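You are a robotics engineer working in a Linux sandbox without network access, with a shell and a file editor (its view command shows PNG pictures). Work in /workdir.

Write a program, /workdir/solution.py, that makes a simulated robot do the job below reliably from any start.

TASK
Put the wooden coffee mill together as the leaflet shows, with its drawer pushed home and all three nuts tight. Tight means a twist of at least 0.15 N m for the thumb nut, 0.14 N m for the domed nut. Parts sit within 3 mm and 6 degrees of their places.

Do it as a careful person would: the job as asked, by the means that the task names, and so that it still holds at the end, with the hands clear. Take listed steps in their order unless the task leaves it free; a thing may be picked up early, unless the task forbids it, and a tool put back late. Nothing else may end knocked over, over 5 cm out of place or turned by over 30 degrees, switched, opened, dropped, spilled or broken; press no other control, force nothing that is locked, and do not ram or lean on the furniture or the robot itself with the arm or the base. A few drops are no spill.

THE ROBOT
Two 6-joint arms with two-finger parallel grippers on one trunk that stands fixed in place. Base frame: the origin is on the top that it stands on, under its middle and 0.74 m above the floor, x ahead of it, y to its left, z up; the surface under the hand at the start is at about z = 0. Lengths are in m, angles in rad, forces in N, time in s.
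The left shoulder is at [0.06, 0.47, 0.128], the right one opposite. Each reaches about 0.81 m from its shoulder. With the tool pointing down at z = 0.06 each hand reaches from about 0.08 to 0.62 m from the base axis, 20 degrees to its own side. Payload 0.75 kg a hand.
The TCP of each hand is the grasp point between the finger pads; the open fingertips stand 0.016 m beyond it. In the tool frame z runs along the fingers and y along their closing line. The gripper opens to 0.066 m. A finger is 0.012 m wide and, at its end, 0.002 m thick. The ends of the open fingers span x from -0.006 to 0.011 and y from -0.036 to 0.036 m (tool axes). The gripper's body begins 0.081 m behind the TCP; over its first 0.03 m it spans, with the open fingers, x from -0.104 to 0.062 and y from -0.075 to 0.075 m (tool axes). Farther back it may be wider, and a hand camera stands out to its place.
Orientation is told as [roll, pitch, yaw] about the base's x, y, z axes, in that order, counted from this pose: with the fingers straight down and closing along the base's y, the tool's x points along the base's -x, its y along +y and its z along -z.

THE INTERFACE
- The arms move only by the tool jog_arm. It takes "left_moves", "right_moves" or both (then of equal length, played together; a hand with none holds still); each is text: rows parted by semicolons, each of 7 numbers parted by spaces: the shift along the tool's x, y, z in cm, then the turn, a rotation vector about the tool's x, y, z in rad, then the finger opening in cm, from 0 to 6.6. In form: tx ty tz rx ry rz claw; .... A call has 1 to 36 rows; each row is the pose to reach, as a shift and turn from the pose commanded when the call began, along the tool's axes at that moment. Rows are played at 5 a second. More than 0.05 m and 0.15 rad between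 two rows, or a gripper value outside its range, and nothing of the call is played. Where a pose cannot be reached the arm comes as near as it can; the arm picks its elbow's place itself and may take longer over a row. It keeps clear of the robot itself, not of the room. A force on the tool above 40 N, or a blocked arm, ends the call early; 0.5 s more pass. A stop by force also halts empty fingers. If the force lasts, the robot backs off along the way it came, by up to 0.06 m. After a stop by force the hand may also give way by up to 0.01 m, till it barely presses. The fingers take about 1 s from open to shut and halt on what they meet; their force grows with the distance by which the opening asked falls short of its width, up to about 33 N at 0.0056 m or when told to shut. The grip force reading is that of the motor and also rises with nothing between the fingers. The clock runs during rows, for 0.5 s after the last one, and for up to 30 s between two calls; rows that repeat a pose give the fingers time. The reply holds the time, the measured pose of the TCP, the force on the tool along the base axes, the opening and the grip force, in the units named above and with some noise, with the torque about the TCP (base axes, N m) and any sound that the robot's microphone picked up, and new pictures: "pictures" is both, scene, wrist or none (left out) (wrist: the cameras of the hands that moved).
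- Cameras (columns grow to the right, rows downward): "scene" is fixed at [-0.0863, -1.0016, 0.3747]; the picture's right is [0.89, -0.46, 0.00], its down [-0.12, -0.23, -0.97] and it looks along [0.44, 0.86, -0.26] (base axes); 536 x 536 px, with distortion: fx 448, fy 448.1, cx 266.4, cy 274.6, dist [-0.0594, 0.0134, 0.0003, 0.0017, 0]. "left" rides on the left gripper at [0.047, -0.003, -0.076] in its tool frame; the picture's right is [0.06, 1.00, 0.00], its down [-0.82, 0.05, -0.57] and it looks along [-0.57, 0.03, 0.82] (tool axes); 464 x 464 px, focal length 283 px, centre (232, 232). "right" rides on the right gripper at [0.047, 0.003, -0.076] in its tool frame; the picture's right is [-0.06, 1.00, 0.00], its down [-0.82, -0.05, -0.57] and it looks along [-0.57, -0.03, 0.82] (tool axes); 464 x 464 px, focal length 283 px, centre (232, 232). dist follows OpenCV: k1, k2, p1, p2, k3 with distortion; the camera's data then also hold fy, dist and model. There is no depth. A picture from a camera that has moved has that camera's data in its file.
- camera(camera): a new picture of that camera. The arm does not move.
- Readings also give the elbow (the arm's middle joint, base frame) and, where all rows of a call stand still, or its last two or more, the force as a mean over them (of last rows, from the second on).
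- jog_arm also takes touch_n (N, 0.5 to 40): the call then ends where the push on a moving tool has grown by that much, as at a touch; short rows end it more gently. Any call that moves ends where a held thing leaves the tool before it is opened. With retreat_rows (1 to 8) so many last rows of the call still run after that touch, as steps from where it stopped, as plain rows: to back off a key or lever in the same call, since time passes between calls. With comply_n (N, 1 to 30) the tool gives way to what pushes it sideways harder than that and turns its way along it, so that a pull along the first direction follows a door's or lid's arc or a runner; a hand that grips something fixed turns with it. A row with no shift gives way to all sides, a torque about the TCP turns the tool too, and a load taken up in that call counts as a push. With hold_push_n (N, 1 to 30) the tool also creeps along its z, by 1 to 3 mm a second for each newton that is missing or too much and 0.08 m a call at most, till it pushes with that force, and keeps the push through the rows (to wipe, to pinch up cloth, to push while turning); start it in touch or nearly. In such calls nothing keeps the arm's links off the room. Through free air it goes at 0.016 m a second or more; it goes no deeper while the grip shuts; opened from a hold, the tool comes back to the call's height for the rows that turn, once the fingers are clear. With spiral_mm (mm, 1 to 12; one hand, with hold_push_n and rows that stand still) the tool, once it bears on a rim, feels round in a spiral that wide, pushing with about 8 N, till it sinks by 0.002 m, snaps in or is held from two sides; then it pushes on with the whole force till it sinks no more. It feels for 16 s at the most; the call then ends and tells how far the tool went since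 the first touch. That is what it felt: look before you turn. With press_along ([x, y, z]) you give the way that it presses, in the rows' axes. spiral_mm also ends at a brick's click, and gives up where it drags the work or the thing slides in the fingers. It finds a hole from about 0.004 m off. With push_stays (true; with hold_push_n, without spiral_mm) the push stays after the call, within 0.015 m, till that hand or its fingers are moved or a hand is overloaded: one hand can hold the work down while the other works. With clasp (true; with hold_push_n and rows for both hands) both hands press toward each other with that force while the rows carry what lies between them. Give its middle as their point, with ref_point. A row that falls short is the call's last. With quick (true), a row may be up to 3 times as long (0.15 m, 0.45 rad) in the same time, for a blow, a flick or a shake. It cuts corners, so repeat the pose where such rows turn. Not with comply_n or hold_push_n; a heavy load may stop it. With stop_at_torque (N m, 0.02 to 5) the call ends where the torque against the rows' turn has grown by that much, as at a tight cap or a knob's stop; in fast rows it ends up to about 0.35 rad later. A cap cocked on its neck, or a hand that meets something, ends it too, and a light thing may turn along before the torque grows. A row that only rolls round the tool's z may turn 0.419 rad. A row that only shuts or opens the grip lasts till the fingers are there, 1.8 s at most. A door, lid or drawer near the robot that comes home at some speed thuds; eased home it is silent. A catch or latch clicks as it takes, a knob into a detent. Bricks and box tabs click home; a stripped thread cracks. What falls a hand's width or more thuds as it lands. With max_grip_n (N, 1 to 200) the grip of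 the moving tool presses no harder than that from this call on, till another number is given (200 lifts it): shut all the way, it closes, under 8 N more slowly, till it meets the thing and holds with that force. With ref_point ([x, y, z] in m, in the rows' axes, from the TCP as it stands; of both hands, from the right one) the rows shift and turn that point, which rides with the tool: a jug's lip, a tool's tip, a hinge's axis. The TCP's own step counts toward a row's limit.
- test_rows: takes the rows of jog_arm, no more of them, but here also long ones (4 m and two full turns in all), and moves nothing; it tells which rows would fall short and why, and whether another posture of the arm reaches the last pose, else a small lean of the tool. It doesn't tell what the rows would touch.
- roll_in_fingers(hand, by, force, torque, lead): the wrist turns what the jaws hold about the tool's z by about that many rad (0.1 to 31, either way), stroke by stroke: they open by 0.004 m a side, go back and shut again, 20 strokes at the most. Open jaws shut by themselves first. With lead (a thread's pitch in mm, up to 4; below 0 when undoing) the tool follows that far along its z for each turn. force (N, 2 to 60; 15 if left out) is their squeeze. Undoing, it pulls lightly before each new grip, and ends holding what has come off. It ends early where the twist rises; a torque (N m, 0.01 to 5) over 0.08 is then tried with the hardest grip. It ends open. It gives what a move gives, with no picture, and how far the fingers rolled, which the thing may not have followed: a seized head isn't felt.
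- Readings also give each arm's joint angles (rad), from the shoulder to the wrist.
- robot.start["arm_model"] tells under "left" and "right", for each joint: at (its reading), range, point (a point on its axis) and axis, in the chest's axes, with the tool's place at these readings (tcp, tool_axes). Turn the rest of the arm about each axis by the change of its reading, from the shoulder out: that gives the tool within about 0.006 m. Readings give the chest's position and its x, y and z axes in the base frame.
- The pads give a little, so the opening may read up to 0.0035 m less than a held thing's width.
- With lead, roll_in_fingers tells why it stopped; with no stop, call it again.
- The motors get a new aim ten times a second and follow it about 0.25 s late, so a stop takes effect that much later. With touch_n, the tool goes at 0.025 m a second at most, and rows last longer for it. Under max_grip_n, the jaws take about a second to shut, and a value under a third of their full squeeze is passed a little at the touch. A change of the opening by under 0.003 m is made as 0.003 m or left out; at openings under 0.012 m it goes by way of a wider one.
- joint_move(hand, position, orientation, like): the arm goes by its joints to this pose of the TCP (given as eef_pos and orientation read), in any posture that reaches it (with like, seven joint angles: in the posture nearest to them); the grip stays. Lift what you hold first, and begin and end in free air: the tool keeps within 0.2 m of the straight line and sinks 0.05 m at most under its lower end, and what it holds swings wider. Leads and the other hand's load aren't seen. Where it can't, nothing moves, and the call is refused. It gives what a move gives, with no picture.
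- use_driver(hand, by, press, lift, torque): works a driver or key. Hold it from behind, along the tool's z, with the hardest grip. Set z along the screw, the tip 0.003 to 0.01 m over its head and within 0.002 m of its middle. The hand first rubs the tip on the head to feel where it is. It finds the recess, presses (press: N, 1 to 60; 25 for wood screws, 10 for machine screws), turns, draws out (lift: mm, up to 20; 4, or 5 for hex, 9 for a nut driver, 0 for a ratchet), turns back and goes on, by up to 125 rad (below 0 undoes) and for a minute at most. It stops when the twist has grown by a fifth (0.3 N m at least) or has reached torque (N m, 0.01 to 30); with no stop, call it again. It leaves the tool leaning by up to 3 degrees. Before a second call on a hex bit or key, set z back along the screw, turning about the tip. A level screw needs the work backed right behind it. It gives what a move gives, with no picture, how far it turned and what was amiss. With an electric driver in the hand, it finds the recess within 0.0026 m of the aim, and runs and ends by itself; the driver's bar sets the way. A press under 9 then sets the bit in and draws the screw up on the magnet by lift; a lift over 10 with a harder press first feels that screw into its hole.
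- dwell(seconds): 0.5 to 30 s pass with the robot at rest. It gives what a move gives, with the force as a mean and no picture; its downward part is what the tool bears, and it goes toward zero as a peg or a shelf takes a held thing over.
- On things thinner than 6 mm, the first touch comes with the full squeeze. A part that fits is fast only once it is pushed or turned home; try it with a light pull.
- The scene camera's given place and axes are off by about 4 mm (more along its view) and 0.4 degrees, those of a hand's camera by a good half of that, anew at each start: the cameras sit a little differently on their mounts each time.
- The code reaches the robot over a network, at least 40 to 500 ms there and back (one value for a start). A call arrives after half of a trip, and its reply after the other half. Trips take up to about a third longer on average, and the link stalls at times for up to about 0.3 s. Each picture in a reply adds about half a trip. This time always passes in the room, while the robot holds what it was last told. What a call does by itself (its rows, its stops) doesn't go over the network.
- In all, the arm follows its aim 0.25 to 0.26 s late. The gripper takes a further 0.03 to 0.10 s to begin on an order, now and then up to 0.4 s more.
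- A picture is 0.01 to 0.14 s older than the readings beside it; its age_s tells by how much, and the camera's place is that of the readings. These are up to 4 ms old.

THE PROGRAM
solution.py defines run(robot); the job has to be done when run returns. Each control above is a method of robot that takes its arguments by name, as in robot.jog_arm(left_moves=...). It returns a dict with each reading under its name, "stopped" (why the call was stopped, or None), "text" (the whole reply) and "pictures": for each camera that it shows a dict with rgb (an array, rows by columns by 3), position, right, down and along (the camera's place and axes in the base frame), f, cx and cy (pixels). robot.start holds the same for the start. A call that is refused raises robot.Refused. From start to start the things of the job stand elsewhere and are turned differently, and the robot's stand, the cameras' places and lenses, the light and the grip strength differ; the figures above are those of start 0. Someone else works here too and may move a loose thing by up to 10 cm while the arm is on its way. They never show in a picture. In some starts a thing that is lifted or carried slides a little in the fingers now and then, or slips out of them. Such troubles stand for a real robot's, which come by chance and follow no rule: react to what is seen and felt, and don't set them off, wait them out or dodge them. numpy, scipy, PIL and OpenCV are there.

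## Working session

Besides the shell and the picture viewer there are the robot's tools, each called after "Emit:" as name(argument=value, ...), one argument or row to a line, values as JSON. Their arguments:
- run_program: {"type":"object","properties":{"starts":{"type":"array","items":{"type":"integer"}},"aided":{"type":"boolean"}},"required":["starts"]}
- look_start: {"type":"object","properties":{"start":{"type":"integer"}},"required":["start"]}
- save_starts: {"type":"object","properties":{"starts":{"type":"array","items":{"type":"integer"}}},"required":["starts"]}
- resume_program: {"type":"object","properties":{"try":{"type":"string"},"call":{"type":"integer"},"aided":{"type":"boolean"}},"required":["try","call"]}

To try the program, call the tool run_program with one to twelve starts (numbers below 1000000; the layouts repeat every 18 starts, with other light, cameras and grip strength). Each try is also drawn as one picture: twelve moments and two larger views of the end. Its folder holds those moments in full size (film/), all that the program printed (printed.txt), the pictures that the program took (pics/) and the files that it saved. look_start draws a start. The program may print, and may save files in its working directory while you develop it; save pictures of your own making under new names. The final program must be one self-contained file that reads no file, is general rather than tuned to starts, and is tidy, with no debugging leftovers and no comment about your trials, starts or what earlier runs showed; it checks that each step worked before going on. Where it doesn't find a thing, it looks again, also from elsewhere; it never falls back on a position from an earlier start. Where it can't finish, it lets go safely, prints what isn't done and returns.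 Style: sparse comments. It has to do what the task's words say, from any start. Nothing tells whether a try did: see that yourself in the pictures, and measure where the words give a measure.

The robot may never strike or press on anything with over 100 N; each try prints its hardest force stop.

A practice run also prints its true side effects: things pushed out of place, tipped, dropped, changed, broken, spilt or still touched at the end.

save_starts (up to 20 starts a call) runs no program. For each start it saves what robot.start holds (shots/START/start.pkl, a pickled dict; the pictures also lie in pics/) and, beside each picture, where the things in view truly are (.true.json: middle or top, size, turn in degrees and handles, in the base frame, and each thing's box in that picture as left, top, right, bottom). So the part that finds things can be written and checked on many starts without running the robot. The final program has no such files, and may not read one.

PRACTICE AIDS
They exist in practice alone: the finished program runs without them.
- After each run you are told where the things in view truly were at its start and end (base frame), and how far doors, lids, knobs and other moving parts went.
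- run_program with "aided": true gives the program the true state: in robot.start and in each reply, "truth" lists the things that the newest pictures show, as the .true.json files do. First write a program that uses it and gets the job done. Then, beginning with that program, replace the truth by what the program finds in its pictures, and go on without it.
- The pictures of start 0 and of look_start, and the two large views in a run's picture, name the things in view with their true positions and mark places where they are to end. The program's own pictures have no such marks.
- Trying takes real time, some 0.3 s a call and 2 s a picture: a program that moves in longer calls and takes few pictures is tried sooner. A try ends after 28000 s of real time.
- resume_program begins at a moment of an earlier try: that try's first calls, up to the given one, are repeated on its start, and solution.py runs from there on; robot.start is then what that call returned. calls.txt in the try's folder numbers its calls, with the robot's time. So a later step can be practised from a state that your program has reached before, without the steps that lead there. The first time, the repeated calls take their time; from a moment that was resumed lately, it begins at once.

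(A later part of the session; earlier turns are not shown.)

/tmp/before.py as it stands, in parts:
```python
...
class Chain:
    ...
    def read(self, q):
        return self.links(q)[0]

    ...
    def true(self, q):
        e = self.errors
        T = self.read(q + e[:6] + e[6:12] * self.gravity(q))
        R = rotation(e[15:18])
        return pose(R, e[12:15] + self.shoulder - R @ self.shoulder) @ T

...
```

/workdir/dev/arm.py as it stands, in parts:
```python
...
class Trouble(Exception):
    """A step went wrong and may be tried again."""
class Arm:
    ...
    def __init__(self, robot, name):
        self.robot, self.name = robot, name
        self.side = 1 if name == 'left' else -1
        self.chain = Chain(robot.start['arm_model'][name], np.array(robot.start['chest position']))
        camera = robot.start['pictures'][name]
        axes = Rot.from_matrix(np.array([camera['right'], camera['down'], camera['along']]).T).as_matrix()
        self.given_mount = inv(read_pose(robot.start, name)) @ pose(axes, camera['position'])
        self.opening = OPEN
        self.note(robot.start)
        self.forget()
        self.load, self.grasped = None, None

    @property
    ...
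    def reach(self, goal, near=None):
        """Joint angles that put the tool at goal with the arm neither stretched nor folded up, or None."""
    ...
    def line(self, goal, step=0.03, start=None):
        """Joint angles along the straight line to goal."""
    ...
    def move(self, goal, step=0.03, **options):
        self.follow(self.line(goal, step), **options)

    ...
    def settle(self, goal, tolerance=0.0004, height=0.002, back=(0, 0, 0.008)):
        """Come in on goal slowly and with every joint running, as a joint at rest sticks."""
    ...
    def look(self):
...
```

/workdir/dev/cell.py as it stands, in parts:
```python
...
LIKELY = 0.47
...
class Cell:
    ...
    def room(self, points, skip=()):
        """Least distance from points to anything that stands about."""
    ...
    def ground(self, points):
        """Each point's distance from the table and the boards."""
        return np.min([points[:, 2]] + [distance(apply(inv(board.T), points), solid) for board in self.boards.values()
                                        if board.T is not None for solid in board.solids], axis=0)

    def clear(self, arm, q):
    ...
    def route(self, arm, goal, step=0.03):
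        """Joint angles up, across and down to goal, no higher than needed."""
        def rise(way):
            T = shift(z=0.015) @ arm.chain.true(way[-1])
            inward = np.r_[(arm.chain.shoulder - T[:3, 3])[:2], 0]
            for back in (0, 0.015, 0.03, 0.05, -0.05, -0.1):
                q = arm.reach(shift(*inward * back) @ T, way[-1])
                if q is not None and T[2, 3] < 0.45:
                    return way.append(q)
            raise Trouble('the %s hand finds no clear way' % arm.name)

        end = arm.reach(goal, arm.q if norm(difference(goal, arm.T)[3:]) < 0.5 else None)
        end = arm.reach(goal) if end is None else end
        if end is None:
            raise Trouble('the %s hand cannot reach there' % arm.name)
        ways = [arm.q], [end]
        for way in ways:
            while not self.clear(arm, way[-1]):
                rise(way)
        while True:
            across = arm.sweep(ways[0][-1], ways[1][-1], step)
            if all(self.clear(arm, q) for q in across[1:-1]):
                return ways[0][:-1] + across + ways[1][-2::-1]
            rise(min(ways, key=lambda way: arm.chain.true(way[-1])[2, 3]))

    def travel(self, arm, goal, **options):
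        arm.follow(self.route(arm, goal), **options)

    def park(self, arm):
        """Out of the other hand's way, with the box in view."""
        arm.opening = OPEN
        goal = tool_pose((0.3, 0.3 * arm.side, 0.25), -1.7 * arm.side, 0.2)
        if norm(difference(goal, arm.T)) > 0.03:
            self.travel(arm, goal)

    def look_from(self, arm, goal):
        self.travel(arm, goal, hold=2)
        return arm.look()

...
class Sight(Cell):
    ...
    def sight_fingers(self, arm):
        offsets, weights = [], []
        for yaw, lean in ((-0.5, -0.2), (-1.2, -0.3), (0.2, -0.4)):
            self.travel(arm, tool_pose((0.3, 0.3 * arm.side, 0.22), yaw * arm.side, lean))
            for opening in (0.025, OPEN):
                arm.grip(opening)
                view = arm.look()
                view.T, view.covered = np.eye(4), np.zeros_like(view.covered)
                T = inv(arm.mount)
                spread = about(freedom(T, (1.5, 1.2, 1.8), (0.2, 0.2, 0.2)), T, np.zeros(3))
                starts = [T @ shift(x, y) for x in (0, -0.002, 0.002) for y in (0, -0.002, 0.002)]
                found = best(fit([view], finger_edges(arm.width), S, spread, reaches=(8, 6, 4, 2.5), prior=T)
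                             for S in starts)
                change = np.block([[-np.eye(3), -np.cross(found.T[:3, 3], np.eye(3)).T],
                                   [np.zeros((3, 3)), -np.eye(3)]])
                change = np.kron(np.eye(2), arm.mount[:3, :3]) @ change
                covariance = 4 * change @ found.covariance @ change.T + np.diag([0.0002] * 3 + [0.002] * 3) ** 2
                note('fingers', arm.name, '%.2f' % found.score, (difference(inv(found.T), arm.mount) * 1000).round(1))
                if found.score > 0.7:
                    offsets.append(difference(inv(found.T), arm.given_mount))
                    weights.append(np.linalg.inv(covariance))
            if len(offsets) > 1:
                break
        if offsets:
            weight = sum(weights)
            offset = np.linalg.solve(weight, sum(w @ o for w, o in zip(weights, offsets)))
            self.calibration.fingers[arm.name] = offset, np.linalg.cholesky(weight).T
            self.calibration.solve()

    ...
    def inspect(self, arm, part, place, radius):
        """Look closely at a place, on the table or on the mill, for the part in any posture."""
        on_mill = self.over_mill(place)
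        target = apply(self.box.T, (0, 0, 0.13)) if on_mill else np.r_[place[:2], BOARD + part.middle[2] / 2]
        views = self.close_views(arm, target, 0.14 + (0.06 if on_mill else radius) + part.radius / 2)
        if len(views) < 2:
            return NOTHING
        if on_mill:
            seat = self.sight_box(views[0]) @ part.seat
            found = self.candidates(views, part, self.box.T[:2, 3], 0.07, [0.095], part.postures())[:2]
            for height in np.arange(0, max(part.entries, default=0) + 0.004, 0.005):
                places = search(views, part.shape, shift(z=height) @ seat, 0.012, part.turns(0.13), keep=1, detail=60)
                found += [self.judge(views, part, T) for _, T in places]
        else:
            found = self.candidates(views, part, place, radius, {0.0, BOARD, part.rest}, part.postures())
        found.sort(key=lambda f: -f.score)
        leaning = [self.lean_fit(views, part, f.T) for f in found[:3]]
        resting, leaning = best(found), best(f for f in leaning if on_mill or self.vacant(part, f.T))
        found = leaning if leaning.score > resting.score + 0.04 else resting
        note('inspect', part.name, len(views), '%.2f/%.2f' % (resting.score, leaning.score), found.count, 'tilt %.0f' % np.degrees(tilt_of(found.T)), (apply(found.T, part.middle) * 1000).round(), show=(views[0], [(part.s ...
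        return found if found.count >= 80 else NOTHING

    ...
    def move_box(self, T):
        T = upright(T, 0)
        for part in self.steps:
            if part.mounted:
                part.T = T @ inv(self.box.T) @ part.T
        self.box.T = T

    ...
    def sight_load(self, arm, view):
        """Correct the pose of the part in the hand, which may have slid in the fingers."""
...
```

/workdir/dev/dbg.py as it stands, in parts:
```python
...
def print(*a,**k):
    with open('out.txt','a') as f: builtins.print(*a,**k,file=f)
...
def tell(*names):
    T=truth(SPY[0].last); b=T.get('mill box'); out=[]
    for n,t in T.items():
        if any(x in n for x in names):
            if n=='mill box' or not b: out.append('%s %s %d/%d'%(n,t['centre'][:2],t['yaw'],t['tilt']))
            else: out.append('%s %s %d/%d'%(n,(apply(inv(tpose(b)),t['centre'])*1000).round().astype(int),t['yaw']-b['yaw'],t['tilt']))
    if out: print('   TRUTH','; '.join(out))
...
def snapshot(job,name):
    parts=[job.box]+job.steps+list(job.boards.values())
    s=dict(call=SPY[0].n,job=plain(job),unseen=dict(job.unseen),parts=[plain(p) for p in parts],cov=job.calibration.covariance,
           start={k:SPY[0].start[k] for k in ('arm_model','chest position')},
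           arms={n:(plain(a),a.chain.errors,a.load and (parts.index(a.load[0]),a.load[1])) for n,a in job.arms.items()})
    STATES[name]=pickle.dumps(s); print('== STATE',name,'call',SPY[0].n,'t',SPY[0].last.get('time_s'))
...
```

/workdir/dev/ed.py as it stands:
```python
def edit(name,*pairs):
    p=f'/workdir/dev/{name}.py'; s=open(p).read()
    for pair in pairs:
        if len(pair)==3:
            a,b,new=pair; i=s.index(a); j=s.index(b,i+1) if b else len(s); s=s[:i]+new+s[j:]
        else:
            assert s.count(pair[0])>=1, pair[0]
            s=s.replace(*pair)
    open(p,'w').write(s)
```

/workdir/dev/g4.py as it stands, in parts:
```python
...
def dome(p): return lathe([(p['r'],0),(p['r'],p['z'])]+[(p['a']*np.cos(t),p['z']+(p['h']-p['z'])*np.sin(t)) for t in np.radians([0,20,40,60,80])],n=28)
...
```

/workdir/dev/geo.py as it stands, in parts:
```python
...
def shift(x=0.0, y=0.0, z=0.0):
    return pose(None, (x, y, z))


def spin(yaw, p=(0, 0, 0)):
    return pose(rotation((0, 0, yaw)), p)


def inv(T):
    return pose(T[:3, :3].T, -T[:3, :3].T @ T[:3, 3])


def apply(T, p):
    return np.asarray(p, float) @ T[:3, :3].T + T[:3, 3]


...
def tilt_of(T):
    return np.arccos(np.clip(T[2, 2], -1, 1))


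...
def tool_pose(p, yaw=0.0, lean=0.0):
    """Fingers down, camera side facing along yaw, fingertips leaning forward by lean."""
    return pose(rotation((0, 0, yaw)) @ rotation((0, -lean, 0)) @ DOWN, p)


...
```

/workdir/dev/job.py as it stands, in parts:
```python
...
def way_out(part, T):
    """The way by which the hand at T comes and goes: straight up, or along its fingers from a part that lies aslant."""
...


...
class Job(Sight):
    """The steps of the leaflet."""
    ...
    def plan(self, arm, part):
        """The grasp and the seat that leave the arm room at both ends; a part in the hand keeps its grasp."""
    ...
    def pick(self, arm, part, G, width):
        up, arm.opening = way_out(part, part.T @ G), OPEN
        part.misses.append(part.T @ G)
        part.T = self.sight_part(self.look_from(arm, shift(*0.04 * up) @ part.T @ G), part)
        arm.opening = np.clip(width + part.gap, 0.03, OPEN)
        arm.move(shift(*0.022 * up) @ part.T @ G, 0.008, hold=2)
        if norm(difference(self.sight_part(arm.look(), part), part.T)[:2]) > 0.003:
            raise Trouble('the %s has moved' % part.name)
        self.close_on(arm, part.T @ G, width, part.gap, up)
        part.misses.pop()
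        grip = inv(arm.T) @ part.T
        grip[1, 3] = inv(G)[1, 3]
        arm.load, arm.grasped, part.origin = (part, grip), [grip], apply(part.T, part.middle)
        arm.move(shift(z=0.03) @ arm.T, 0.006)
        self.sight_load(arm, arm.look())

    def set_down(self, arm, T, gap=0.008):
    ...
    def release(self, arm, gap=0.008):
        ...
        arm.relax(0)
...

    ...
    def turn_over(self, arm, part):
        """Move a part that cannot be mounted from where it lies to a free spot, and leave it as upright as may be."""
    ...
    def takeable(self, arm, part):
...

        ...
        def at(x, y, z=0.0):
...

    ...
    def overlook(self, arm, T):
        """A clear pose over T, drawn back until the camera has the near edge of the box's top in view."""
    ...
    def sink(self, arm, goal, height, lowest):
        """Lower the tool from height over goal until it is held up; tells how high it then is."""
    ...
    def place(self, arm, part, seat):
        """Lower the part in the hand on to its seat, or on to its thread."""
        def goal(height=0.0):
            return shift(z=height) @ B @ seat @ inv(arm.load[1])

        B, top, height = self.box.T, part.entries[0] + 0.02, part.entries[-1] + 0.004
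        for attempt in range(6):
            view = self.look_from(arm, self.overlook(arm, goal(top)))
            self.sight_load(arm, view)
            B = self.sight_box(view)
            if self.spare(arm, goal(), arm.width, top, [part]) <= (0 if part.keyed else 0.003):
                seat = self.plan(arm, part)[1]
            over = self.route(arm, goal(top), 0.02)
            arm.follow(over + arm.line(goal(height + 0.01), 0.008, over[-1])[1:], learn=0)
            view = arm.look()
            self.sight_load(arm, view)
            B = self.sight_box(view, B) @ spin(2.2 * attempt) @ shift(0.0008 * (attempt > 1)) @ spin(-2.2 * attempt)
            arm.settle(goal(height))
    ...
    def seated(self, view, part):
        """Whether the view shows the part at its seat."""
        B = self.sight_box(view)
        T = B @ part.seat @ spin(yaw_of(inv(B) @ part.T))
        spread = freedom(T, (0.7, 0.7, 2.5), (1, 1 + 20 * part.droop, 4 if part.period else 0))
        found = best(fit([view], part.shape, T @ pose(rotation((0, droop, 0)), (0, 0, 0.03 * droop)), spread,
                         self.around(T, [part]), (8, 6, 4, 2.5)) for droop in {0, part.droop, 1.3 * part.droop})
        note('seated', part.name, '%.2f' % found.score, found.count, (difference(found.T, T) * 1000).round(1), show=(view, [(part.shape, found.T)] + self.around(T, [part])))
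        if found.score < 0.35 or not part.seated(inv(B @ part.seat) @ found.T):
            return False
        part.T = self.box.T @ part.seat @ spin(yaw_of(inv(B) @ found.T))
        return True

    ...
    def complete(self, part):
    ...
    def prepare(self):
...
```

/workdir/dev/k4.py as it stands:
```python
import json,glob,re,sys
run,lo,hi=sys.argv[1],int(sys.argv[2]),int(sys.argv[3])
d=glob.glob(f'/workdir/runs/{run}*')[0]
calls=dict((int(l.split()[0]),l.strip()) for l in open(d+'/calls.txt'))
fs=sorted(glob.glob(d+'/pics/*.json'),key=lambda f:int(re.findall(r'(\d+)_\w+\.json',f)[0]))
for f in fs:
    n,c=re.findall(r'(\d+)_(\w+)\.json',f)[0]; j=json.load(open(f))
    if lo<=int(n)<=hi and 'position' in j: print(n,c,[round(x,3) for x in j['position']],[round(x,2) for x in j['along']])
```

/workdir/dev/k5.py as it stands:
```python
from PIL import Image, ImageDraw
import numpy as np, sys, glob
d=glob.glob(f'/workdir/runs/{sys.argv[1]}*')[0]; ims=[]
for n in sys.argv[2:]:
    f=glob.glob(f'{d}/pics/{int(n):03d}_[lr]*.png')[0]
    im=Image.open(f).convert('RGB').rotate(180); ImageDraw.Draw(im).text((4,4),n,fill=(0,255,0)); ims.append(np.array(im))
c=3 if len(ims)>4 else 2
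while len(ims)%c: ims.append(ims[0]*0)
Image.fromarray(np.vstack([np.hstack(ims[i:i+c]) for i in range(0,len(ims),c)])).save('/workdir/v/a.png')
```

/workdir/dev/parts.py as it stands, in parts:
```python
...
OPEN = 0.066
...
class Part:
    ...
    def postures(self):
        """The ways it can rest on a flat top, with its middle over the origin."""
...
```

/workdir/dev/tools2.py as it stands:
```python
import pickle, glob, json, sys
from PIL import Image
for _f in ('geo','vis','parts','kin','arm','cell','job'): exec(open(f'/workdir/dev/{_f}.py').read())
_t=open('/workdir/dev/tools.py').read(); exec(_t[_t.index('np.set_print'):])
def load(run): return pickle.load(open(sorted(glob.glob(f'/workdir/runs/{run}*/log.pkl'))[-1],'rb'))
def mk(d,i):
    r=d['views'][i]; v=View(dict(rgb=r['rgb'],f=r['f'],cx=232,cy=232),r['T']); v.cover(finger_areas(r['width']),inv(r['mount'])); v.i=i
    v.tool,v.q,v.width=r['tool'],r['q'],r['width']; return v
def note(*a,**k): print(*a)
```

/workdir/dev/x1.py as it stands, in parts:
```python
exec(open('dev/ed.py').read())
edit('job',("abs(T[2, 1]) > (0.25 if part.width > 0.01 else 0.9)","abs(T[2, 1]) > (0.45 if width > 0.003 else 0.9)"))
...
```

View /workdir/v/a.png

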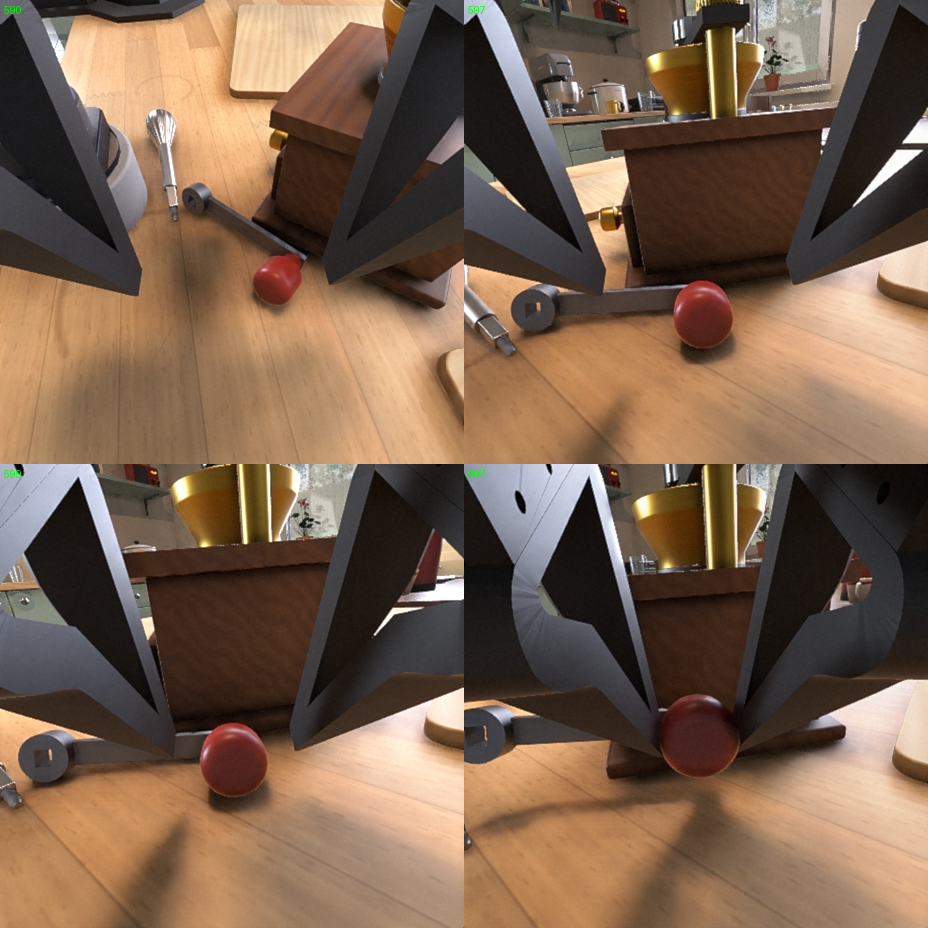

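```bash
cd /workdir && export OMP_NUM_THREADS=1 && cat > dev/k9.py <<'E'
exec(open('/workdir/dev/tools2.py').read())
def mock(run,state):
    s=pickle.loads(load(run)['states'][state]); st=load(run)['start']
    class R: start=st
    job=Job(R()); parts=[job.box]+job.steps+list(job.boards.values()); vars(job).update(s['job']); job.unseen=s['unseen']
    for p,d in zip(parts,s['parts']): vars(p).update(d)
    for n,(d,e,l) in s['arms'].items():
        a=job.arms[n]; vars(a).update(d); a.chain.errors=e
    return job
if __name__=='__main__' and len(sys.argv)==1:
    job=mock('044_start122','done7'); arm=job.right
    job.move_box(spin(np.radians(-132),(0.219,-0.043,0)))
    job.boards['right'].T=spin(np.radians(-93),(0.326,-0.285,0)); job.dome.T=shift(0.234,-0.32,0.01)
    c=job.crank; c.astray=True
    for P in c.postures()[1:]:
        c.T=spin(np.radians(-48),(0.103,-0.064,0))@P
        if c.T[1,2]<0: break
    def pick(a,part,G,w):
        a.q=a.reach(shift(z=0.03)@part.T@G); a.width=w; a.load=(part,inv(G)); print('tool',a.T[:3,3],a.T[:3,2],a.q)
    def set_down(a,T,gap):
        goal=shift(z=0.03)@T@inv(a.load[1]); print('goal',goal[:3,3],goal[:3,2],a.reach(goal))
        for name,q in(('start',a.q),('end',a.reach(goal))):
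            T=a.chain.true(q)
            for dz in np.arange(0,0.45,0.03):
                qq=a.reach(shift(z=dz)@T,q); print(name,round(T[2,3]+dz,3),None if qq is None else (job.clear(a,qq),qq.round(2)))
                q=q if qq is None else qq
        print(len(job.route(a,goal)))
    job.pick=pick; job.set_down=set_down
    job.turn_over(arm,c)
E
python3 dev/k9.py 2>&1 | tail -45
```

```text
tool [ 0.1217 -0.103   0.053 ] [ 0.4777  0.4301 -0.766 ] [ 1.6914  0.0583  2.326  -1.1021  0.6164  1.8108]
goal [ 0.2918 -0.3648  0.0722] [-0.765   0.0401 -0.6428] [0.2509 0.3644 1.8824 0.2413 1.7378 0.2   ]
start 0.053 (np.False_, array([ 1.69,  0.06,  2.33, -1.1 ,  0.62,  1.81]))
start 0.083 (np.False_, array([ 1.69, -0.02,  2.29, -0.97,  0.67,  1.65]))
start 0.113 (np.False_, array([ 1.69, -0.09,  2.24, -0.87,  0.74,  1.51]))
start 0.143 (np.True_, array([ 1.69, -0.14,  2.19, -0.79,  0.82,  1.39]))
start 0.173 (np.True_, array([ 1.69, -0.18,  2.12, -0.72,  0.89,  1.3 ]))
start 0.203 (True, array([ 1.69, -0.22,  2.05, -0.67,  0.97,  1.21]))
start 0.233 (True, array([ 1.69, -0.24,  1.97, -0.63,  1.05,  1.14]))
start 0.263 (True, array([ 1.69, -0.25,  1.88, -0.6 ,  1.14,  1.07]))
start 0.293 (True, array([ 1.69, -0.25,  1.78, -0.58,  1.22,  1.01]))
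start 0.323 (True, array([ 1.69, -0.24,  1.67, -0.56,  1.3 ,  0.95]))
start 0.353 (True, array([ 1.69, -0.22,  1.55, -0.55,  1.39,  0.9 ]))
start 0.383 (True, array([ 1.69, -0.19,  1.41, -0.55,  1.48,  0.84]))
start 0.413 (True, array([ 1.69, -0.15,  1.26, -0.54,  1.57,  0.78]))
start 0.443 (True, array([ 1.69, -0.09,  1.08, -0.55,  1.67,  0.72]))
start 0.473 (True, array([ 1.69, -0.  ,  0.85, -0.56,  1.79,  0.64]))
start 0.503 None
end 0.072 (np.True_, array([0.25, 0.36, 1.88, 0.24, 1.74, 0.2 ]))
end 0.102 (np.True_, array([0.25, 0.31, 1.85, 0.25, 1.82, 0.22]))
end 0.132 (True, array([0.25, 0.26, 1.81, 0.25, 1.91, 0.24]))
end 0.162 (True, array([0.25, 0.21, 1.77, 0.26, 2.  , 0.27]))
end 0.192 (True, array([0.25, 0.18, 1.71, 0.27, 2.09, 0.29]))
end 0.222 None
end 0.252 None
end 0.282 None
end 0.312 None
end 0.342 None
end 0.372 None
end 0.402 None
end 0.432 None
end 0.462 None
end 0.492 None
end 0.522 None
Traceback (most recent call last):
  File "/workdir/dev/k9.py", line 29, in <module>
    job.turn_over(arm,c)
    ~~~~~~~~~~~~~^^^^^^^
  File "<string>", line 182, in turn_over
  File "/workdir/dev/k9.py", line 27, in set_down
    print(len(job.route(a,goal)))
              ~~~~~~~~~^^^^^^^^
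  File "<string>", line 98, in route
  File "<string>", line 84, in rise
Trouble: the right hand finds no clear way
```

```bash
cd /workdir && export OMP_NUM_THREADS=1 && cp dev/job.py dev/job_v8.py && cp dev/arm.py dev/arm_v8.py && python3 - <<'E'
exec(open('dev/ed.py').read())
edit('cell',('''                if q is not None and T[2, 3] < 0.45:
                    return way.append(q)
            raise Trouble('the %s hand finds no clear way' % arm.name)
''','''                if q is not None and T[2, 3] < 0.45:
                    return q
            return None

        def lengthen(*ways):
            for way in ways:
                q = rise(way)
                if q is not None:
                    return way.append(q)
            raise Trouble('the %s hand finds no clear way' % arm.name)
'''),
('''            while not self.clear(arm, way[-1]):
                rise(way)
''','''            while not self.clear(arm, way[-1]):
                lengthen(way)
'''),
('''            rise(min(ways, key=lambda way: arm.chain.true(way[-1])[2, 3]))
''','''            lengthen(*sorted(ways, key=lambda way: arm.chain.true(way[-1])[2, 3]))
'''))
edit('arm',('''        self.load, self.grasped = None, None
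''','''        self.load, self.grasped, self.held = None, None, 0.0
'''))
edit('job',('''        arm.load, arm.grasped, part.origin = (part, grip), [grip], apply(part.T, part.middle)
        arm.move(shift(z=0.03) @ arm.T, 0.006)
        self.sight_load(arm, arm.look())
''','''        arm.load, arm.grasped, arm.held = (part, grip), [grip], arm.width
        part.origin = apply(part.T, part.middle)
        arm.move(shift(z=0.03) @ arm.T, 0.006)
        self.mind_load(arm, arm.look())

    def mind_load(self, arm, view):
        """Keep track of the part in the hand; if it has slid too far, lower it where it came from and let go."""
        if self.sight_load(arm, view) > 0.4 and abs(arm.width - arm.held) < 0.002:
            return
        part, grip = arm.load[0], arm.grasped[0]
        goal, height = part.T @ inv(grip), part.radius + 0.02
        arm.load = part, shift(z=part.radius) @ grip
        self.travel(arm, shift(z=height) @ goal)
        self.sink(arm, goal, height, 0.004)
        self.release(arm)
        raise Trouble('the %s has slid in the fingers' % part.name)
'''),
('''            self.sight_load(arm, arm.look())
            arm.settle(at(x, -0.060''','''            self.mind_load(arm, arm.look())
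            arm.settle(at(x, -0.060'''),
('''            view = self.look_from(arm, self.overlook(arm, goal(top)))
            self.sight_load(arm, view)
''','''            view = self.look_from(arm, self.overlook(arm, goal(top)))
            self.mind_load(arm, view)
'''),
('''            view = arm.look()
            self.sight_load(arm, view)
''','''            view = arm.look()
            self.mind_load(arm, view)
'''),
('''if found.score < 0.35 or not part.seated''','''if found.score < LIKELY or not part.seated'''))
E
grep -n "sight_load\|mind_load" dev/job.py dev/cell.py; python3 dev/k9.py 2>&1 | tail -1
cat > dev/k10.py <<'E'
import sys; sys.argv.append('x')
exec(open('/workdir/dev/k9.py').read())
import collections,time
def note(*a,**k): pass
rng=np.random.default_rng(int(sys.argv[1])); res=collections.Counter(); t0=time.time()
while time.time()-t0<500:
    k=rng.integers(1,10); run=rng.choice(['044_start122','044_start124','044_start130'])
    key=(run,k); 
    if key not in globals().setdefault('J',{}): J[key]=mock(run,'done%d'%(k-1))
    job=J[key]; part=job.steps[k]; arm=job.arms[part.hand]; T0=part.T; arm.load=None; part.misses=[]; part.astray=True
    B=job.box.T; a=rng.uniform(0,6.28); r=rng.uniform(0.08,0.18); Ps=part.postures(); P=Ps[rng.integers(len(Ps))]
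    if part is job.shaft: P=Ps[1]
    p=B[:3,3]+(r*np.cos(a),r*np.sin(a),0); T=spin(rng.uniform(0,6.28),p)@P
    pts=apply(T,part.points)
    g=job.ground(pts+(0,0,0.005))
    if job.room(pts,[part])<0.001: continue
    if g.min()<0.003:
        T=shift(z=0.01)@T
        if job.ground(np.array([p+(0,0,0.012)]))[0]>0.003: continue
    part.T=T
    def pick(a,part,G,w):
        a.opening=OPEN; a.q=a.reach(tool_pose((0.3, 0.3 * a.side, 0.25), -1.7 * a.side, 0.2))
        up=way_out(part,part.T@G); a.q=job.route(a,shift(*0.04*up)@part.T@G)[-1]
        a.q=a.line(part.T@G)[-1]; a.q=a.line(shift(z=0.03)@a.T)[-1]; a.width=w; a.load=(part,inv(G))
    def set_down(a,T,gap):
        a.q=job.route(a,shift(z=0.03)@T@inv(a.load[1]))[-1]; a.line(T@inv(a.load[1]))
    job.pick=pick; job.set_down=set_down
    try:
        if job.takeable(arm,part):
            G,seat=job.plan(arm,part); pick(arm,part,G,part.width); job.route(arm,job.overlook(arm,shift(z=part.entries[0]+0.02)@B@seat@G)); out='take'
        else: job.turn_over(arm,part); out='turn'
    except Trouble as e:
        out=str(e).replace(part.name,'X').replace(arm.name,'A')+(' loaded' if arm.load else '')
        print(part.name,'tilt %.0f'%np.degrees(tilt_of(T)),(p*1000).round()[:2],((p-B[:3,3])*1000).round()[:2],out)
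    res[out]+=1; part.T=T0; arm.load=None
print(res)
E
python3 dev/k10.py 1 > /tmp/k10.txt 2>&1; tail -1 /tmp/k10.txt; wc -l /tmp/k10.txt
```

```text
dev/job.py:124:        self.mind_load(arm, arm.look())
dev/job.py:126:    def mind_load(self, arm, view):
dev/job.py:128:        if self.sight_load(arm, view) > 0.4 and abs(arm.width - arm.held) < 0.002:
dev/job.py:379:            self.mind_load(arm, arm.look())
dev/job.py:464:            self.mind_load(arm, view)
dev/job.py:471:            self.mind_load(arm, view)
dev/cell.py:414:    def sight_load(self, arm, view):
43
Counter({'turn': 38, 'take': 11, 'the X lies where the fingers cannot take it': 2})
3 /tmp/k10.txt
```

```bash
cd /workdir && export OMP_NUM_THREADS=1 && cat /tmp/k10.txt | head -2 && python3 - <<'E'
exec(open('dev/ed.py').read())
edit('job',('''        self.mind_load(arm, arm.look())

    def mind_load(self, arm, view):''','''        self.mind_load(arm, arm.look(), 0.0)

    def mind_load(self, arm, view, least=0.4):'''),
('''self.sight_load(arm, view) > 0.4 and''','''self.sight_load(arm, view) >= least and'''))
E
cat > dev/m15.py <<'E'
def main(job,robot):
    if job.box.T is None: job.prepare(); snapshot(job,'cal')
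    for k,part in enumerate(job.steps[:4]):
        if k<getattr(job,'done',0): continue
        job.complete(part); job.done=k+1
        snapshot(job,'done%d'%k)
    for arm in job.arms.values(): job.park(arm)
    job.left.look(); tell('')
E
./b m15
```

```text
burr ring tilt 125 [ 278. -178.] [  20. -131.] the X lies where the fingers cannot take it
burr ring tilt 70 [ 307. -160.] [  57. -101.] the X lies where the fingers cannot take it
ok 2265 lines
```

Emit:
run_program(
  starts=[277],
  aided=true,
)

```text
start 277: the program ran to its end; ended at 593 s after 240 calls; force stops 0; side effects: none; picture: runs/065_start277/film.png
truly, at the start (base frame, m): mill box middle [0.22, -0.016, 0.077], turned -119.0 degrees; grounds drawer middle [0.287, 0.319, 0.031], turned -97.0 degrees; burr ring middle [0.404, 0.319, 0.027], turned -97.0 degrees; burr shaft middle [0.377, 0.222, 0.075], turned -97.0 degrees; brass hopper middle [0.242, 0.188, 0.027], turned -97.0 degrees; shaft bridge middle [0.416, -0.29, 0.026], turned -93.0 degrees; notched collar middle [0.291, -0.373, 0.015], turned -93.0 degrees; mill crank middle [0.338, -0.279, 0.04], turned -93.0 degrees; domed nut middle [0.234, -0.32, 0.02], turned -93.0 degrees; thumb nut middle [0.251, -0.201, 0.016], turned -93.0 degrees; thumb nut middle [0.247, -0.261, 0.016], turned -93.0 degrees; mill fittings board middle [0.326, -0.285, 0.011], turned -93.0 degrees; mill parts board middle [0.32, 0.249, 0.012], turned -97.0 degrees; box mill leaflet middle [0.627, -0.386, 0.133], turned -91.0 degrees
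truly, at the end (base frame, m): mill box middle [0.224, -0.041, 0.077], turned -129.0 degrees; grounds drawer middle [0.209, -0.028, 0.031], turned -129.0 degrees; burr ring middle [0.225, -0.041, 0.092], turned -167.0 degrees; burr shaft middle [0.225, -0.042, 0.117], turned -127.0 degrees; brass hopper middle [0.226, -0.042, 0.116], turned -129.0 degrees; shaft bridge middle [0.416, -0.29, 0.026], turned -93.0 degrees; notched collar middle [0.291, -0.373, 0.015], turned -93.0 degrees; mill crank middle [0.338, -0.279, 0.04], turned -93.0 degrees; domed nut middle [0.234, -0.32, 0.02], turned -93.0 degrees; thumb nut middle [0.251, -0.201, 0.016], turned -93.0 degrees; thumb nut middle [0.247, -0.261, 0.016], turned -93.0 degrees; mill fittings board middle [0.326, -0.285, 0.011], turned -93.0 degrees; mill parts board middle [0.32, 0.249, 0.012], turned -97.0 degrees; box mill leaflet middle [0.627, -0.386, 0.133], turned -91.0 degrees
```

```bash
cd /workdir && cp dev/final_063.py solution.py && ./q 065; python3 dev/k4.py 064_start275 90 150 | grep left
```

```text
## 065_start277
   off off in out41.7 out-0.6 |115 ring
[127] jog_arm NOTE stopped in row 7 (left hand): the held thing left the tool
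Trouble with the burr ring: the burr ring slipped out of the fingers.
   burr ring [-395 -89 27] 30/0
[139] scan burr ring [0.408 0.3253] 0.80 0.73 0.51 0.48 0.47
[145] inspect burr ring 3 0.74/0.74 818.0 tilt 0 [408. 326. 27.]
   burr ring [-395 -89 27] 30/0
   |145 ring |145 ring s-0.4 |175 shaft s-0.9 |210 hopper slid s-1.0
   grip 29.4 END box [0.224, -0.041] -129/0; drawer [ -1 -20 31] 0/0; ring [-1 1 92] -38/0; shaft [ 0 1 117] 2/0; hopper [ 0 2 116] 0/0; ridge [ 73 306 26] 36/0; collar [216 261 15] 36/0; crank [113 238 40] 36/0; domed nut [211 183 20] 36/0; thumb nut [107 122 16] 36/0; thumb nut2 [156 156 16] 36/0; fittings board [125 233 11] 36/0; parts board [-286 -108 12] 32/0; box leaflet [ 14 530 133] 38/0
099 left [0.041, -0.098, 0.133] [0.75, -0.06, -0.66]
102 left [0.202, 0.231, 0.153] [0.75, -0.02, -0.66]
105 left [0.201, 0.231, 0.134] [0.75, -0.02, -0.66]
113 left [0.2, 0.233, 0.141] [0.74, 0.01, -0.67]
118 left [0.043, -0.097, 0.115] [0.75, -0.05, -0.66]
133 left [0.075, -0.089, 0.163] [0.75, -0.06, -0.66]
141 left [0.074, -0.089, 0.146] [0.86, -0.07, -0.5]
143 left [0.338, 0.317, 0.152] [0.71, -0.42, -0.57]
146 left [0.335, 0.316, 0.131] [0.7, -0.42, -0.57]
```

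```bash
cd /workdir && export OMP_NUM_THREADS=1 && cat > dev/m16.py <<'E'
def main(job,robot):
    real=job.pick
    def pick(arm,part,G,width):
        job.pick=real
        real(arm,part,shift(z=0.049)@G,0.0051)
        arm.load=(part,shift(z=0)@inv(G)); arm.grasped=[inv(G)]; arm.held=0.0102
    job.pick=pick
    for k,part in enumerate(job.steps[:4]):
        if k<getattr(job,'done',0): continue
        job.complete(part); job.done=k+1
    for arm in job.arms.values(): job.park(arm)
    job.left.look(); tell('')
E
./b m16 065_start277 done1; python3 dev/k5.py 064_start275 141 192
```

```text
/workdir/runs/065_start277/log.pkl call 175
ok 2270 lines
```

View /workdir/v/a.png

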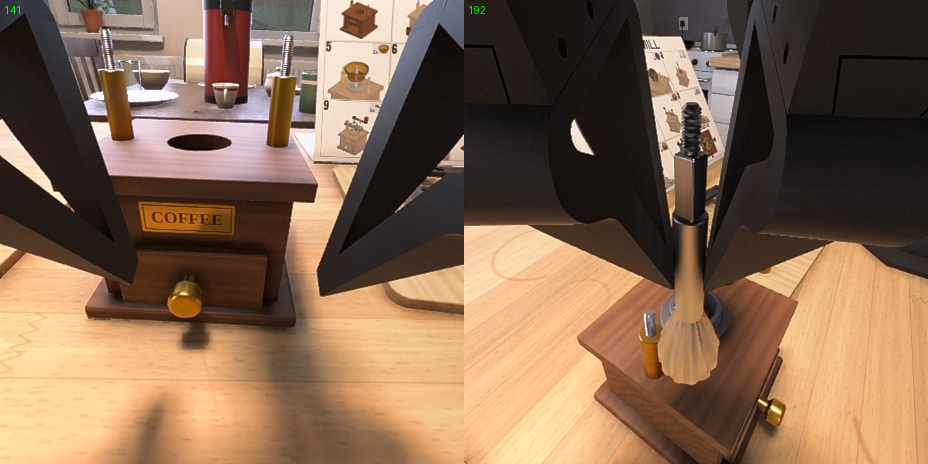

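Emit:
resume_program(
  try="065_start277",
  call=175,
  aided=true,
)

```text
start 277: the program ran to its end; ended at 1719 s after 437 calls; force stops 0; side effects: none; picture: runs/066_start277/film.png
truly, at the start (base frame, m): mill box middle [0.22, -0.016, 0.077], turned -119.0 degrees; grounds drawer middle [0.287, 0.319, 0.031], turned -97.0 degrees; burr ring middle [0.404, 0.319, 0.027], turned -97.0 degrees; burr shaft middle [0.377, 0.222, 0.075], turned -97.0 degrees; brass hopper middle [0.242, 0.188, 0.027], turned -97.0 degrees; shaft bridge middle [0.416, -0.29, 0.026], turned -93.0 degrees; notched collar middle [0.291, -0.373, 0.015], turned -93.0 degrees; mill crank middle [0.338, -0.279, 0.04], turned -93.0 degrees; domed nut middle [0.234, -0.32, 0.02], turned -93.0 degrees; thumb nut middle [0.251, -0.201, 0.016], turned -93.0 degrees; thumb nut middle [0.247, -0.261, 0.016], turned -93.0 degrees; mill fittings board middle [0.326, -0.285, 0.011], turned -93.0 degrees; mill parts board middle [0.32, 0.249, 0.012], turned -97.0 degrees; box mill leaflet middle [0.627, -0.386, 0.133], turned -91.0 degrees
truly, at the end (base frame, m): mill box middle [0.197, -0.046, 0.077], turned -118.0 degrees; grounds drawer middle [0.173, -0.033, 0.031], turned -117.0 degrees; burr ring middle [0.198, -0.047, 0.092], turned -143.0 degrees; burr shaft middle [0.38, 0.225, 0.032], turned -122.0 degrees; brass hopper middle [0.241, 0.188, 0.027], turned -97.0 degrees; shaft bridge middle [0.416, -0.29, 0.026], turned -93.0 degrees; notched collar middle [0.291, -0.373, 0.015], turned -93.0 degrees; mill crank middle [0.338, -0.279, 0.04], turned -93.0 degrees; domed nut middle [0.234, -0.32, 0.02], turned -93.0 degrees; thumb nut middle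 [0.251, -0.201, 0.016], turned -93.0 degrees; thumb nut middle [0.247, -0.261, 0.016], turned -93.0 degrees; mill parts board middle [0.32, 0.249, 0.012], turned -97.0 degrees; mill fittings board middle [0.326, -0.285, 0.011], turned -93.0 degrees; box mill leaflet middle [0.627, -0.386, 0.133], turned -91.0 degrees
```

```bash
cd /workdir && cp dev/final_063.py solution.py && ./q 066
```

```text
## 066_start277
   |176 shaft slid load0.38 s40.6
Trouble with the burr shaft: the burr shaft has slid in the fingers.
   burr shaft [-325 34 32] -4/80
[214] inspect burr shaft 3 0.50/0.52 434.0 tilt 96 [396. 228. 22.]
[222] scan burr shaft [0.3912 0.2205] 0.53 0.52 0.52 0.51 0.51
[228] inspect burr shaft 3 0.50/0.51 462.0 tilt 96 [389. 228. 20.]
[234] inspect burr shaft 3 0.37/0.38 317.0 tilt 96 [204. -84. 105.]
[242] scan burr shaft [0.32 0.24] 0.55 0.54 0.54 0.53 0.52
[250] scan burr shaft [0.1065 0.035 ] 0.48 0.42 0.41 0.34 0.32
[256] inspect burr shaft 3 0.36/0.37 462.0 tilt 0 [130. 3. 63.]
[264] scan burr shaft [0.3565 0.035 ] 0.42 0.42 0.41 0.41 0.41
[270] inspect burr shaft 3 0.32/0.35 425.0 tilt 96 [353. 112. 10.]
[276] inspect burr shaft 3 0.35/0.36 445.0 tilt 96 [314. 117. 10.]
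[282] inspect burr shaft 3 0.33/0.35 404.0 tilt 96 [300. 118. 10.]
   burr shaft [-325 34 32] -4/80
[282] turn over burr shaft cost 0.07 width 0.027 tilts [96. 95.] leans [4. 5.] [0.312 0.2397 0.0261]
   refind0.34
Trouble with the burr shaft: the burr shaft is not where it was.
   burr shaft [-325 34 32] -4/80
[294] inspect burr shaft 3 0.50/0.53 424.0 tilt 96 [387. 233. 20.]
[302] scan burr shaft [0.3852 0.227 ] 0.57 0.54 0.53 0.53 0.51
[308] inspect burr shaft 3 0.47/0.50 449.0 tilt 96 [391. 230. 10.]
[314] inspect burr shaft 3 0.38/0.41 429.0 tilt 96 [161. 22. 105.]
[322] scan burr shaft [0.32 0.24] 0.53 0.51 0.50 0.50 0.50
[330] scan burr shaft [0.1062 0.0349] 0.46 0.46 0.42 0.42 0.35
[336] inspect burr shaft 3 0.35/0.33 464.0 tilt 0 [127. -27. 63.]
[344] scan burr shaft [0.3562 0.0349] 0.44 0.42 0.42 0.41 0.41
[350] inspect burr shaft 3 0.45/0.48 383.0 tilt 96 [234. 12. 20.]
[356] inspect burr shaft 3 0.34/0.37 432.0 tilt 96 [321. 116. 10.]
[362] inspect burr shaft 3 0.33/0.36 441.0 tilt 96 [344. 113. 10.]
[368] inspect burr shaft 3 0.33/0.36 439.0 tilt 96 [283. 121. 10.]
   burr shaft [-325 34 32] -4/80
[368] turn over burr shaft cost 0.07 width 0.027 tilts [96. 95.] leans [4. 5.] [0.312 0.2397 0.0261]
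   refind0.34
Trouble with the burr shaft: the burr shaft is not where it was.
   burr shaft [-325 34 32] -4/80
[380] inspect burr shaft 3 0.51/0.53 407.0 tilt 96 [394. 222. 22.]
[388] scan burr shaft [0.3844 0.2294] 0.54 0.53 0.52 0.52 0.50
[394] inspect burr shaft 3 0.49/0.51 472.0 tilt 96 [392. 220. 22.]
[400] inspect burr shaft 3 0.38/0.44 433.0 tilt 99 [164. 26. 101.]
[408] scan burr shaft [0.32 0.24] 0.54 0.54 0.53 0.52 0.52
[416] scan burr shaft [0.1063 0.0348] 0.48 0.42 0.34 0.32 0.31
[422] inspect burr shaft 3 0.33/0.36 461.0 tilt 0 [138. 2. 63.]
[430] scan burr shaft [0.3563 0.0348] 0.42 0.42 0.41 0.41 0.40
[436] inspect burr shaft 3 0.34/0.37 439.0 tilt 96 [313. 117. 10.]
[442] inspect burr shaft 3 0.33/0.37 420.0 tilt 88 [279. 120. 6.]
   burr shaft [-325 34 32] -4/80
[442] turn over burr shaft cost 0.07 width 0.027 tilts [96. 95.] leans [4. 5.] [0.312 0.2397 0.0261]
   refind0.32
Trouble with the burr shaft: the burr shaft is not where it was.
   burr shaft [-325 34 32] -4/80
[454] inspect burr shaft 3 0.50/0.51 419.0 tilt 96 [390. 228. 20.]
[462] scan burr shaft [0.3881 0.2242] 0.55 0.53 0.53 0.51 0.51
[468] inspect burr shaft 3 0.49/0.52 468.0 tilt 96 [388. 231. 22.]
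[474] inspect burr shaft 3 0.36/0.37 267.0 tilt 96 [192. -77. 105.]
[482] scan burr shaft [0.32 0.24] 0.54 0.54 0.53 0.51 0.51
[490] scan burr shaft [0.1071 0.034 ] 0.47 0.42 0.34 0.31 0.31
[496] inspect burr shaft 3 0.40/0.37 315.0 tilt 96 [143. -17. 10.]
[504] scan burr shaft [0.3571 0.034 ] 0.42 0.41 0.41 0.40 0.40
[510] inspect burr shaft 3 0.34/0.37 439.0 tilt 96 [313. 117. 10.]
[516] inspect burr shaft 3 0.33/0.36 424.0 tilt 96 [365. 111. 10.]
[522] inspect burr shaft 3 0.33/0.34 428.0 tilt 96 [263. 136. 10.]
   burr shaft [-325 34 32] -4/80
[522] turn over burr shaft cost 0.08 width 0.027 tilts [96. 95.] leans [7. 5.] [0.312 0.2397 0.0261]
   refind0.34
Trouble with the burr shaft: the burr shaft is not where it was.
   burr shaft [-325 34 32] -4/80
[534] inspect burr shaft 3 0.51/0.54 424.0 tilt 96 [388. 232. 20.]
[542] scan burr shaft [0.3861 0.2269] 0.53 0.51 0.51 0.51 0.51
[548] inspect burr shaft 3 0.49/0.52 460.0 tilt 96 [387. 230. 22.]
[554] inspect burr shaft 3 0.35/0.39 244.0 tilt 109 [197. -82. 97.]
[562] scan burr shaft [0.32 0.24] 0.54 0.53 0.53 0.51 0.51
[570] scan burr shaft [0.1065 0.0351] 0.46 0.44 0.42 0.31 0.30
[576] inspect burr shaft 3 0.35/0.36 460.0 tilt 0 [130. 3. 63.]
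[584] scan burr shaft [0.3565 0.0351] 0.44 0.41 0.41 0.41 0.40
[590] inspect burr shaft 3 0.46/0.46 384.0 tilt 96 [234. 12. 20.]
[596] inspect burr shaft 3 0.33/0.35 453.0 tilt 96 [300. 116. 10.]
[602] inspect burr shaft 3 0.35/0.36 399.0 tilt 96 [363. 111. 10.]
[608] inspect burr shaft 3 0.33/0.35 414.0 tilt 96 [299. 118. 10.]
   burr shaft [-325 34 32] -4/80
[608] turn over burr shaft cost 0.17 width 0.027 tilts [96. 95.] leans [14. 15.] [0.312 0.2397 0.0261]
   refind0.33
Trouble with the burr shaft: the burr shaft is not where it was.
   burr shaft [-325 34 32] -4/80
Traceback (most recent call last):
<run_path>.Trouble: the burr shaft is not done
   grip 30.2 END box [0.197, -0.046] -118/0; shaft [-325 34 32] -4/80
```

```bash
cd /workdir && export OMP_NUM_THREADS=1 && sed 's/  */ /g' runs/066*/out.txt | grep -v "^\[[0-9]*\] scan" | sed -n 1,42p | cut -c1-170; ./s 066 v3 v4 v5 v6 v7 v8 c3
```

```text
[176] plan burr shaft cost 0.22 yaw [-32. -69.] lean 10.0
[178] refind burr shaft 0.72 [-0.1 0.3 -1.1 34.1] <0 v0>
[180] refind burr shaft 0.77 [ 0.3 -0.3 -0.9 -77.9] <1 v1>
[182] settled 1 [ 0. -0.2 -0. ]
[186] closed [ 0. -0.6 -0.9] width 0.0033 30.2
[188] load 0.70/0.73 121 [ -2.1 0.6 0.8 10.6 -15.7 47.7] <2 v2>
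[190] load 0.31/0.38 171 [ -1.6 0.4 -0.1 -8.2 -21.5 16.1] [ -8. 0.9 7.8 -9.7 -121. -11.5] <3 v3>
[202] sunk to 40.6 [ 6.6 -3.2 -26.3 -31.3 4.1]
Trouble with the burr shaft: the burr shaft has slid in the fingers.
 TRUTH mill box [0.197, -0.046] -118/0; burr shaft [-325 34 32] -4/80
[208] find box 0.80 415 [-26.3 -5.7 -0.7 199.7] <4 v4>
[214] inspect burr shaft 3 0.50/0.52 434.0 tilt 96 [396. 228. 22.] <5 v5>
[228] inspect burr shaft 3 0.50/0.51 462.0 tilt 96 [389. 228. 20.] <6 v12>
[234] box 0.81 480 [ 0.1 0.1 -0.2 4. ] <7 v15>
[234] inspect burr shaft 3 0.37/0.38 317.0 tilt 96 [204. -84. 105.] <8 v15>
[256] inspect burr shaft 3 0.36/0.37 462.0 tilt 0 [130. 3. 63.] <9 v26>
[270] inspect burr shaft 3 0.32/0.35 425.0 tilt 96 [353. 112. 10.] <10 v33>
[276] inspect burr shaft 3 0.35/0.36 445.0 tilt 96 [314. 117. 10.] <11 v36>
[282] inspect burr shaft 3 0.33/0.35 404.0 tilt 96 [300. 118. 10.] <12 v39>
 TRUTH mill box [0.197, -0.046] -118/0; burr shaft [-325 34 32] -4/80
[282] turn over burr shaft cost 0.07 width 0.027 tilts [96. 95.] leans [4. 5.] [0.312 0.2397 0.0261]
[284] refind burr shaft 0.34 [ 7.3 9.7 -0.2 43. ] <13 v42>
Trouble with the burr shaft: the burr shaft is not where it was.
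 TRUTH mill box [0.197, -0.046] -118/0; burr shaft [-325 34 32] -4/80
[288] find box 0.81 457 [-0.3 -0.2 -0.5 -4. ] <14 v43>
[294] inspect burr shaft 3 0.50/0.53 424.0 tilt 96 [387. 233. 20.] <15 v44>
[308] inspect burr shaft 3 0.47/0.50 449.0 tilt 96 [391. 230. 10.] <16 v51>
[314] box 0.80 482 [ 0.5 0.2 -0.2 2.7] <17 v54>
[314] inspect burr shaft 3 0.38/0.41 429.0 tilt 96 [161. 22. 105.] <18 v54>
[336] inspect burr shaft 3 0.35/0.33 464.0 tilt 0 [127. -27. 63.] <19 v65>
[350] inspect burr shaft 3 0.45/0.48 383.0 tilt 96 [234. 12. 20.] <20 v72>
[356] inspect burr shaft 3 0.34/0.37 432.0 tilt 96 [321. 116. 10.] <21 v75>
[362] inspect burr shaft 3 0.33/0.36 441.0 tilt 96 [344. 113. 10.] <22 v78>
[368] inspect burr shaft 3 0.33/0.36 439.0 tilt 96 [283. 121. 10.] <23 v81>
 TRUTH mill box [0.197, -0.046] -118/0; burr shaft [-325 34 32] -4/80
[368] turn over burr shaft cost 0.07 width 0.027 tilts [96. 95.] leans [4. 5.] [0.312 0.2397 0.0261]
[370] refind burr shaft 0.34 [ 5.2 -7.7 0.2 3.8] <24 v84>
Trouble with the burr shaft: the burr shaft is not where it was.
 TRUTH mill box [0.197, -0.046] -118/0; burr shaft [-325 34 32] -4/80
[374] find box 0.82 457 [-0.5 -0.2 -0.4 -2.6] <25 v85>
[380] inspect burr shaft 3 0.51/0.53 407.0 tilt 96 [394. 222. 22.] <26 v86>
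[394] inspect burr shaft 3 0.49/0.51 472.0 tilt 96 [392. 220. 22.] <27 v93>
```

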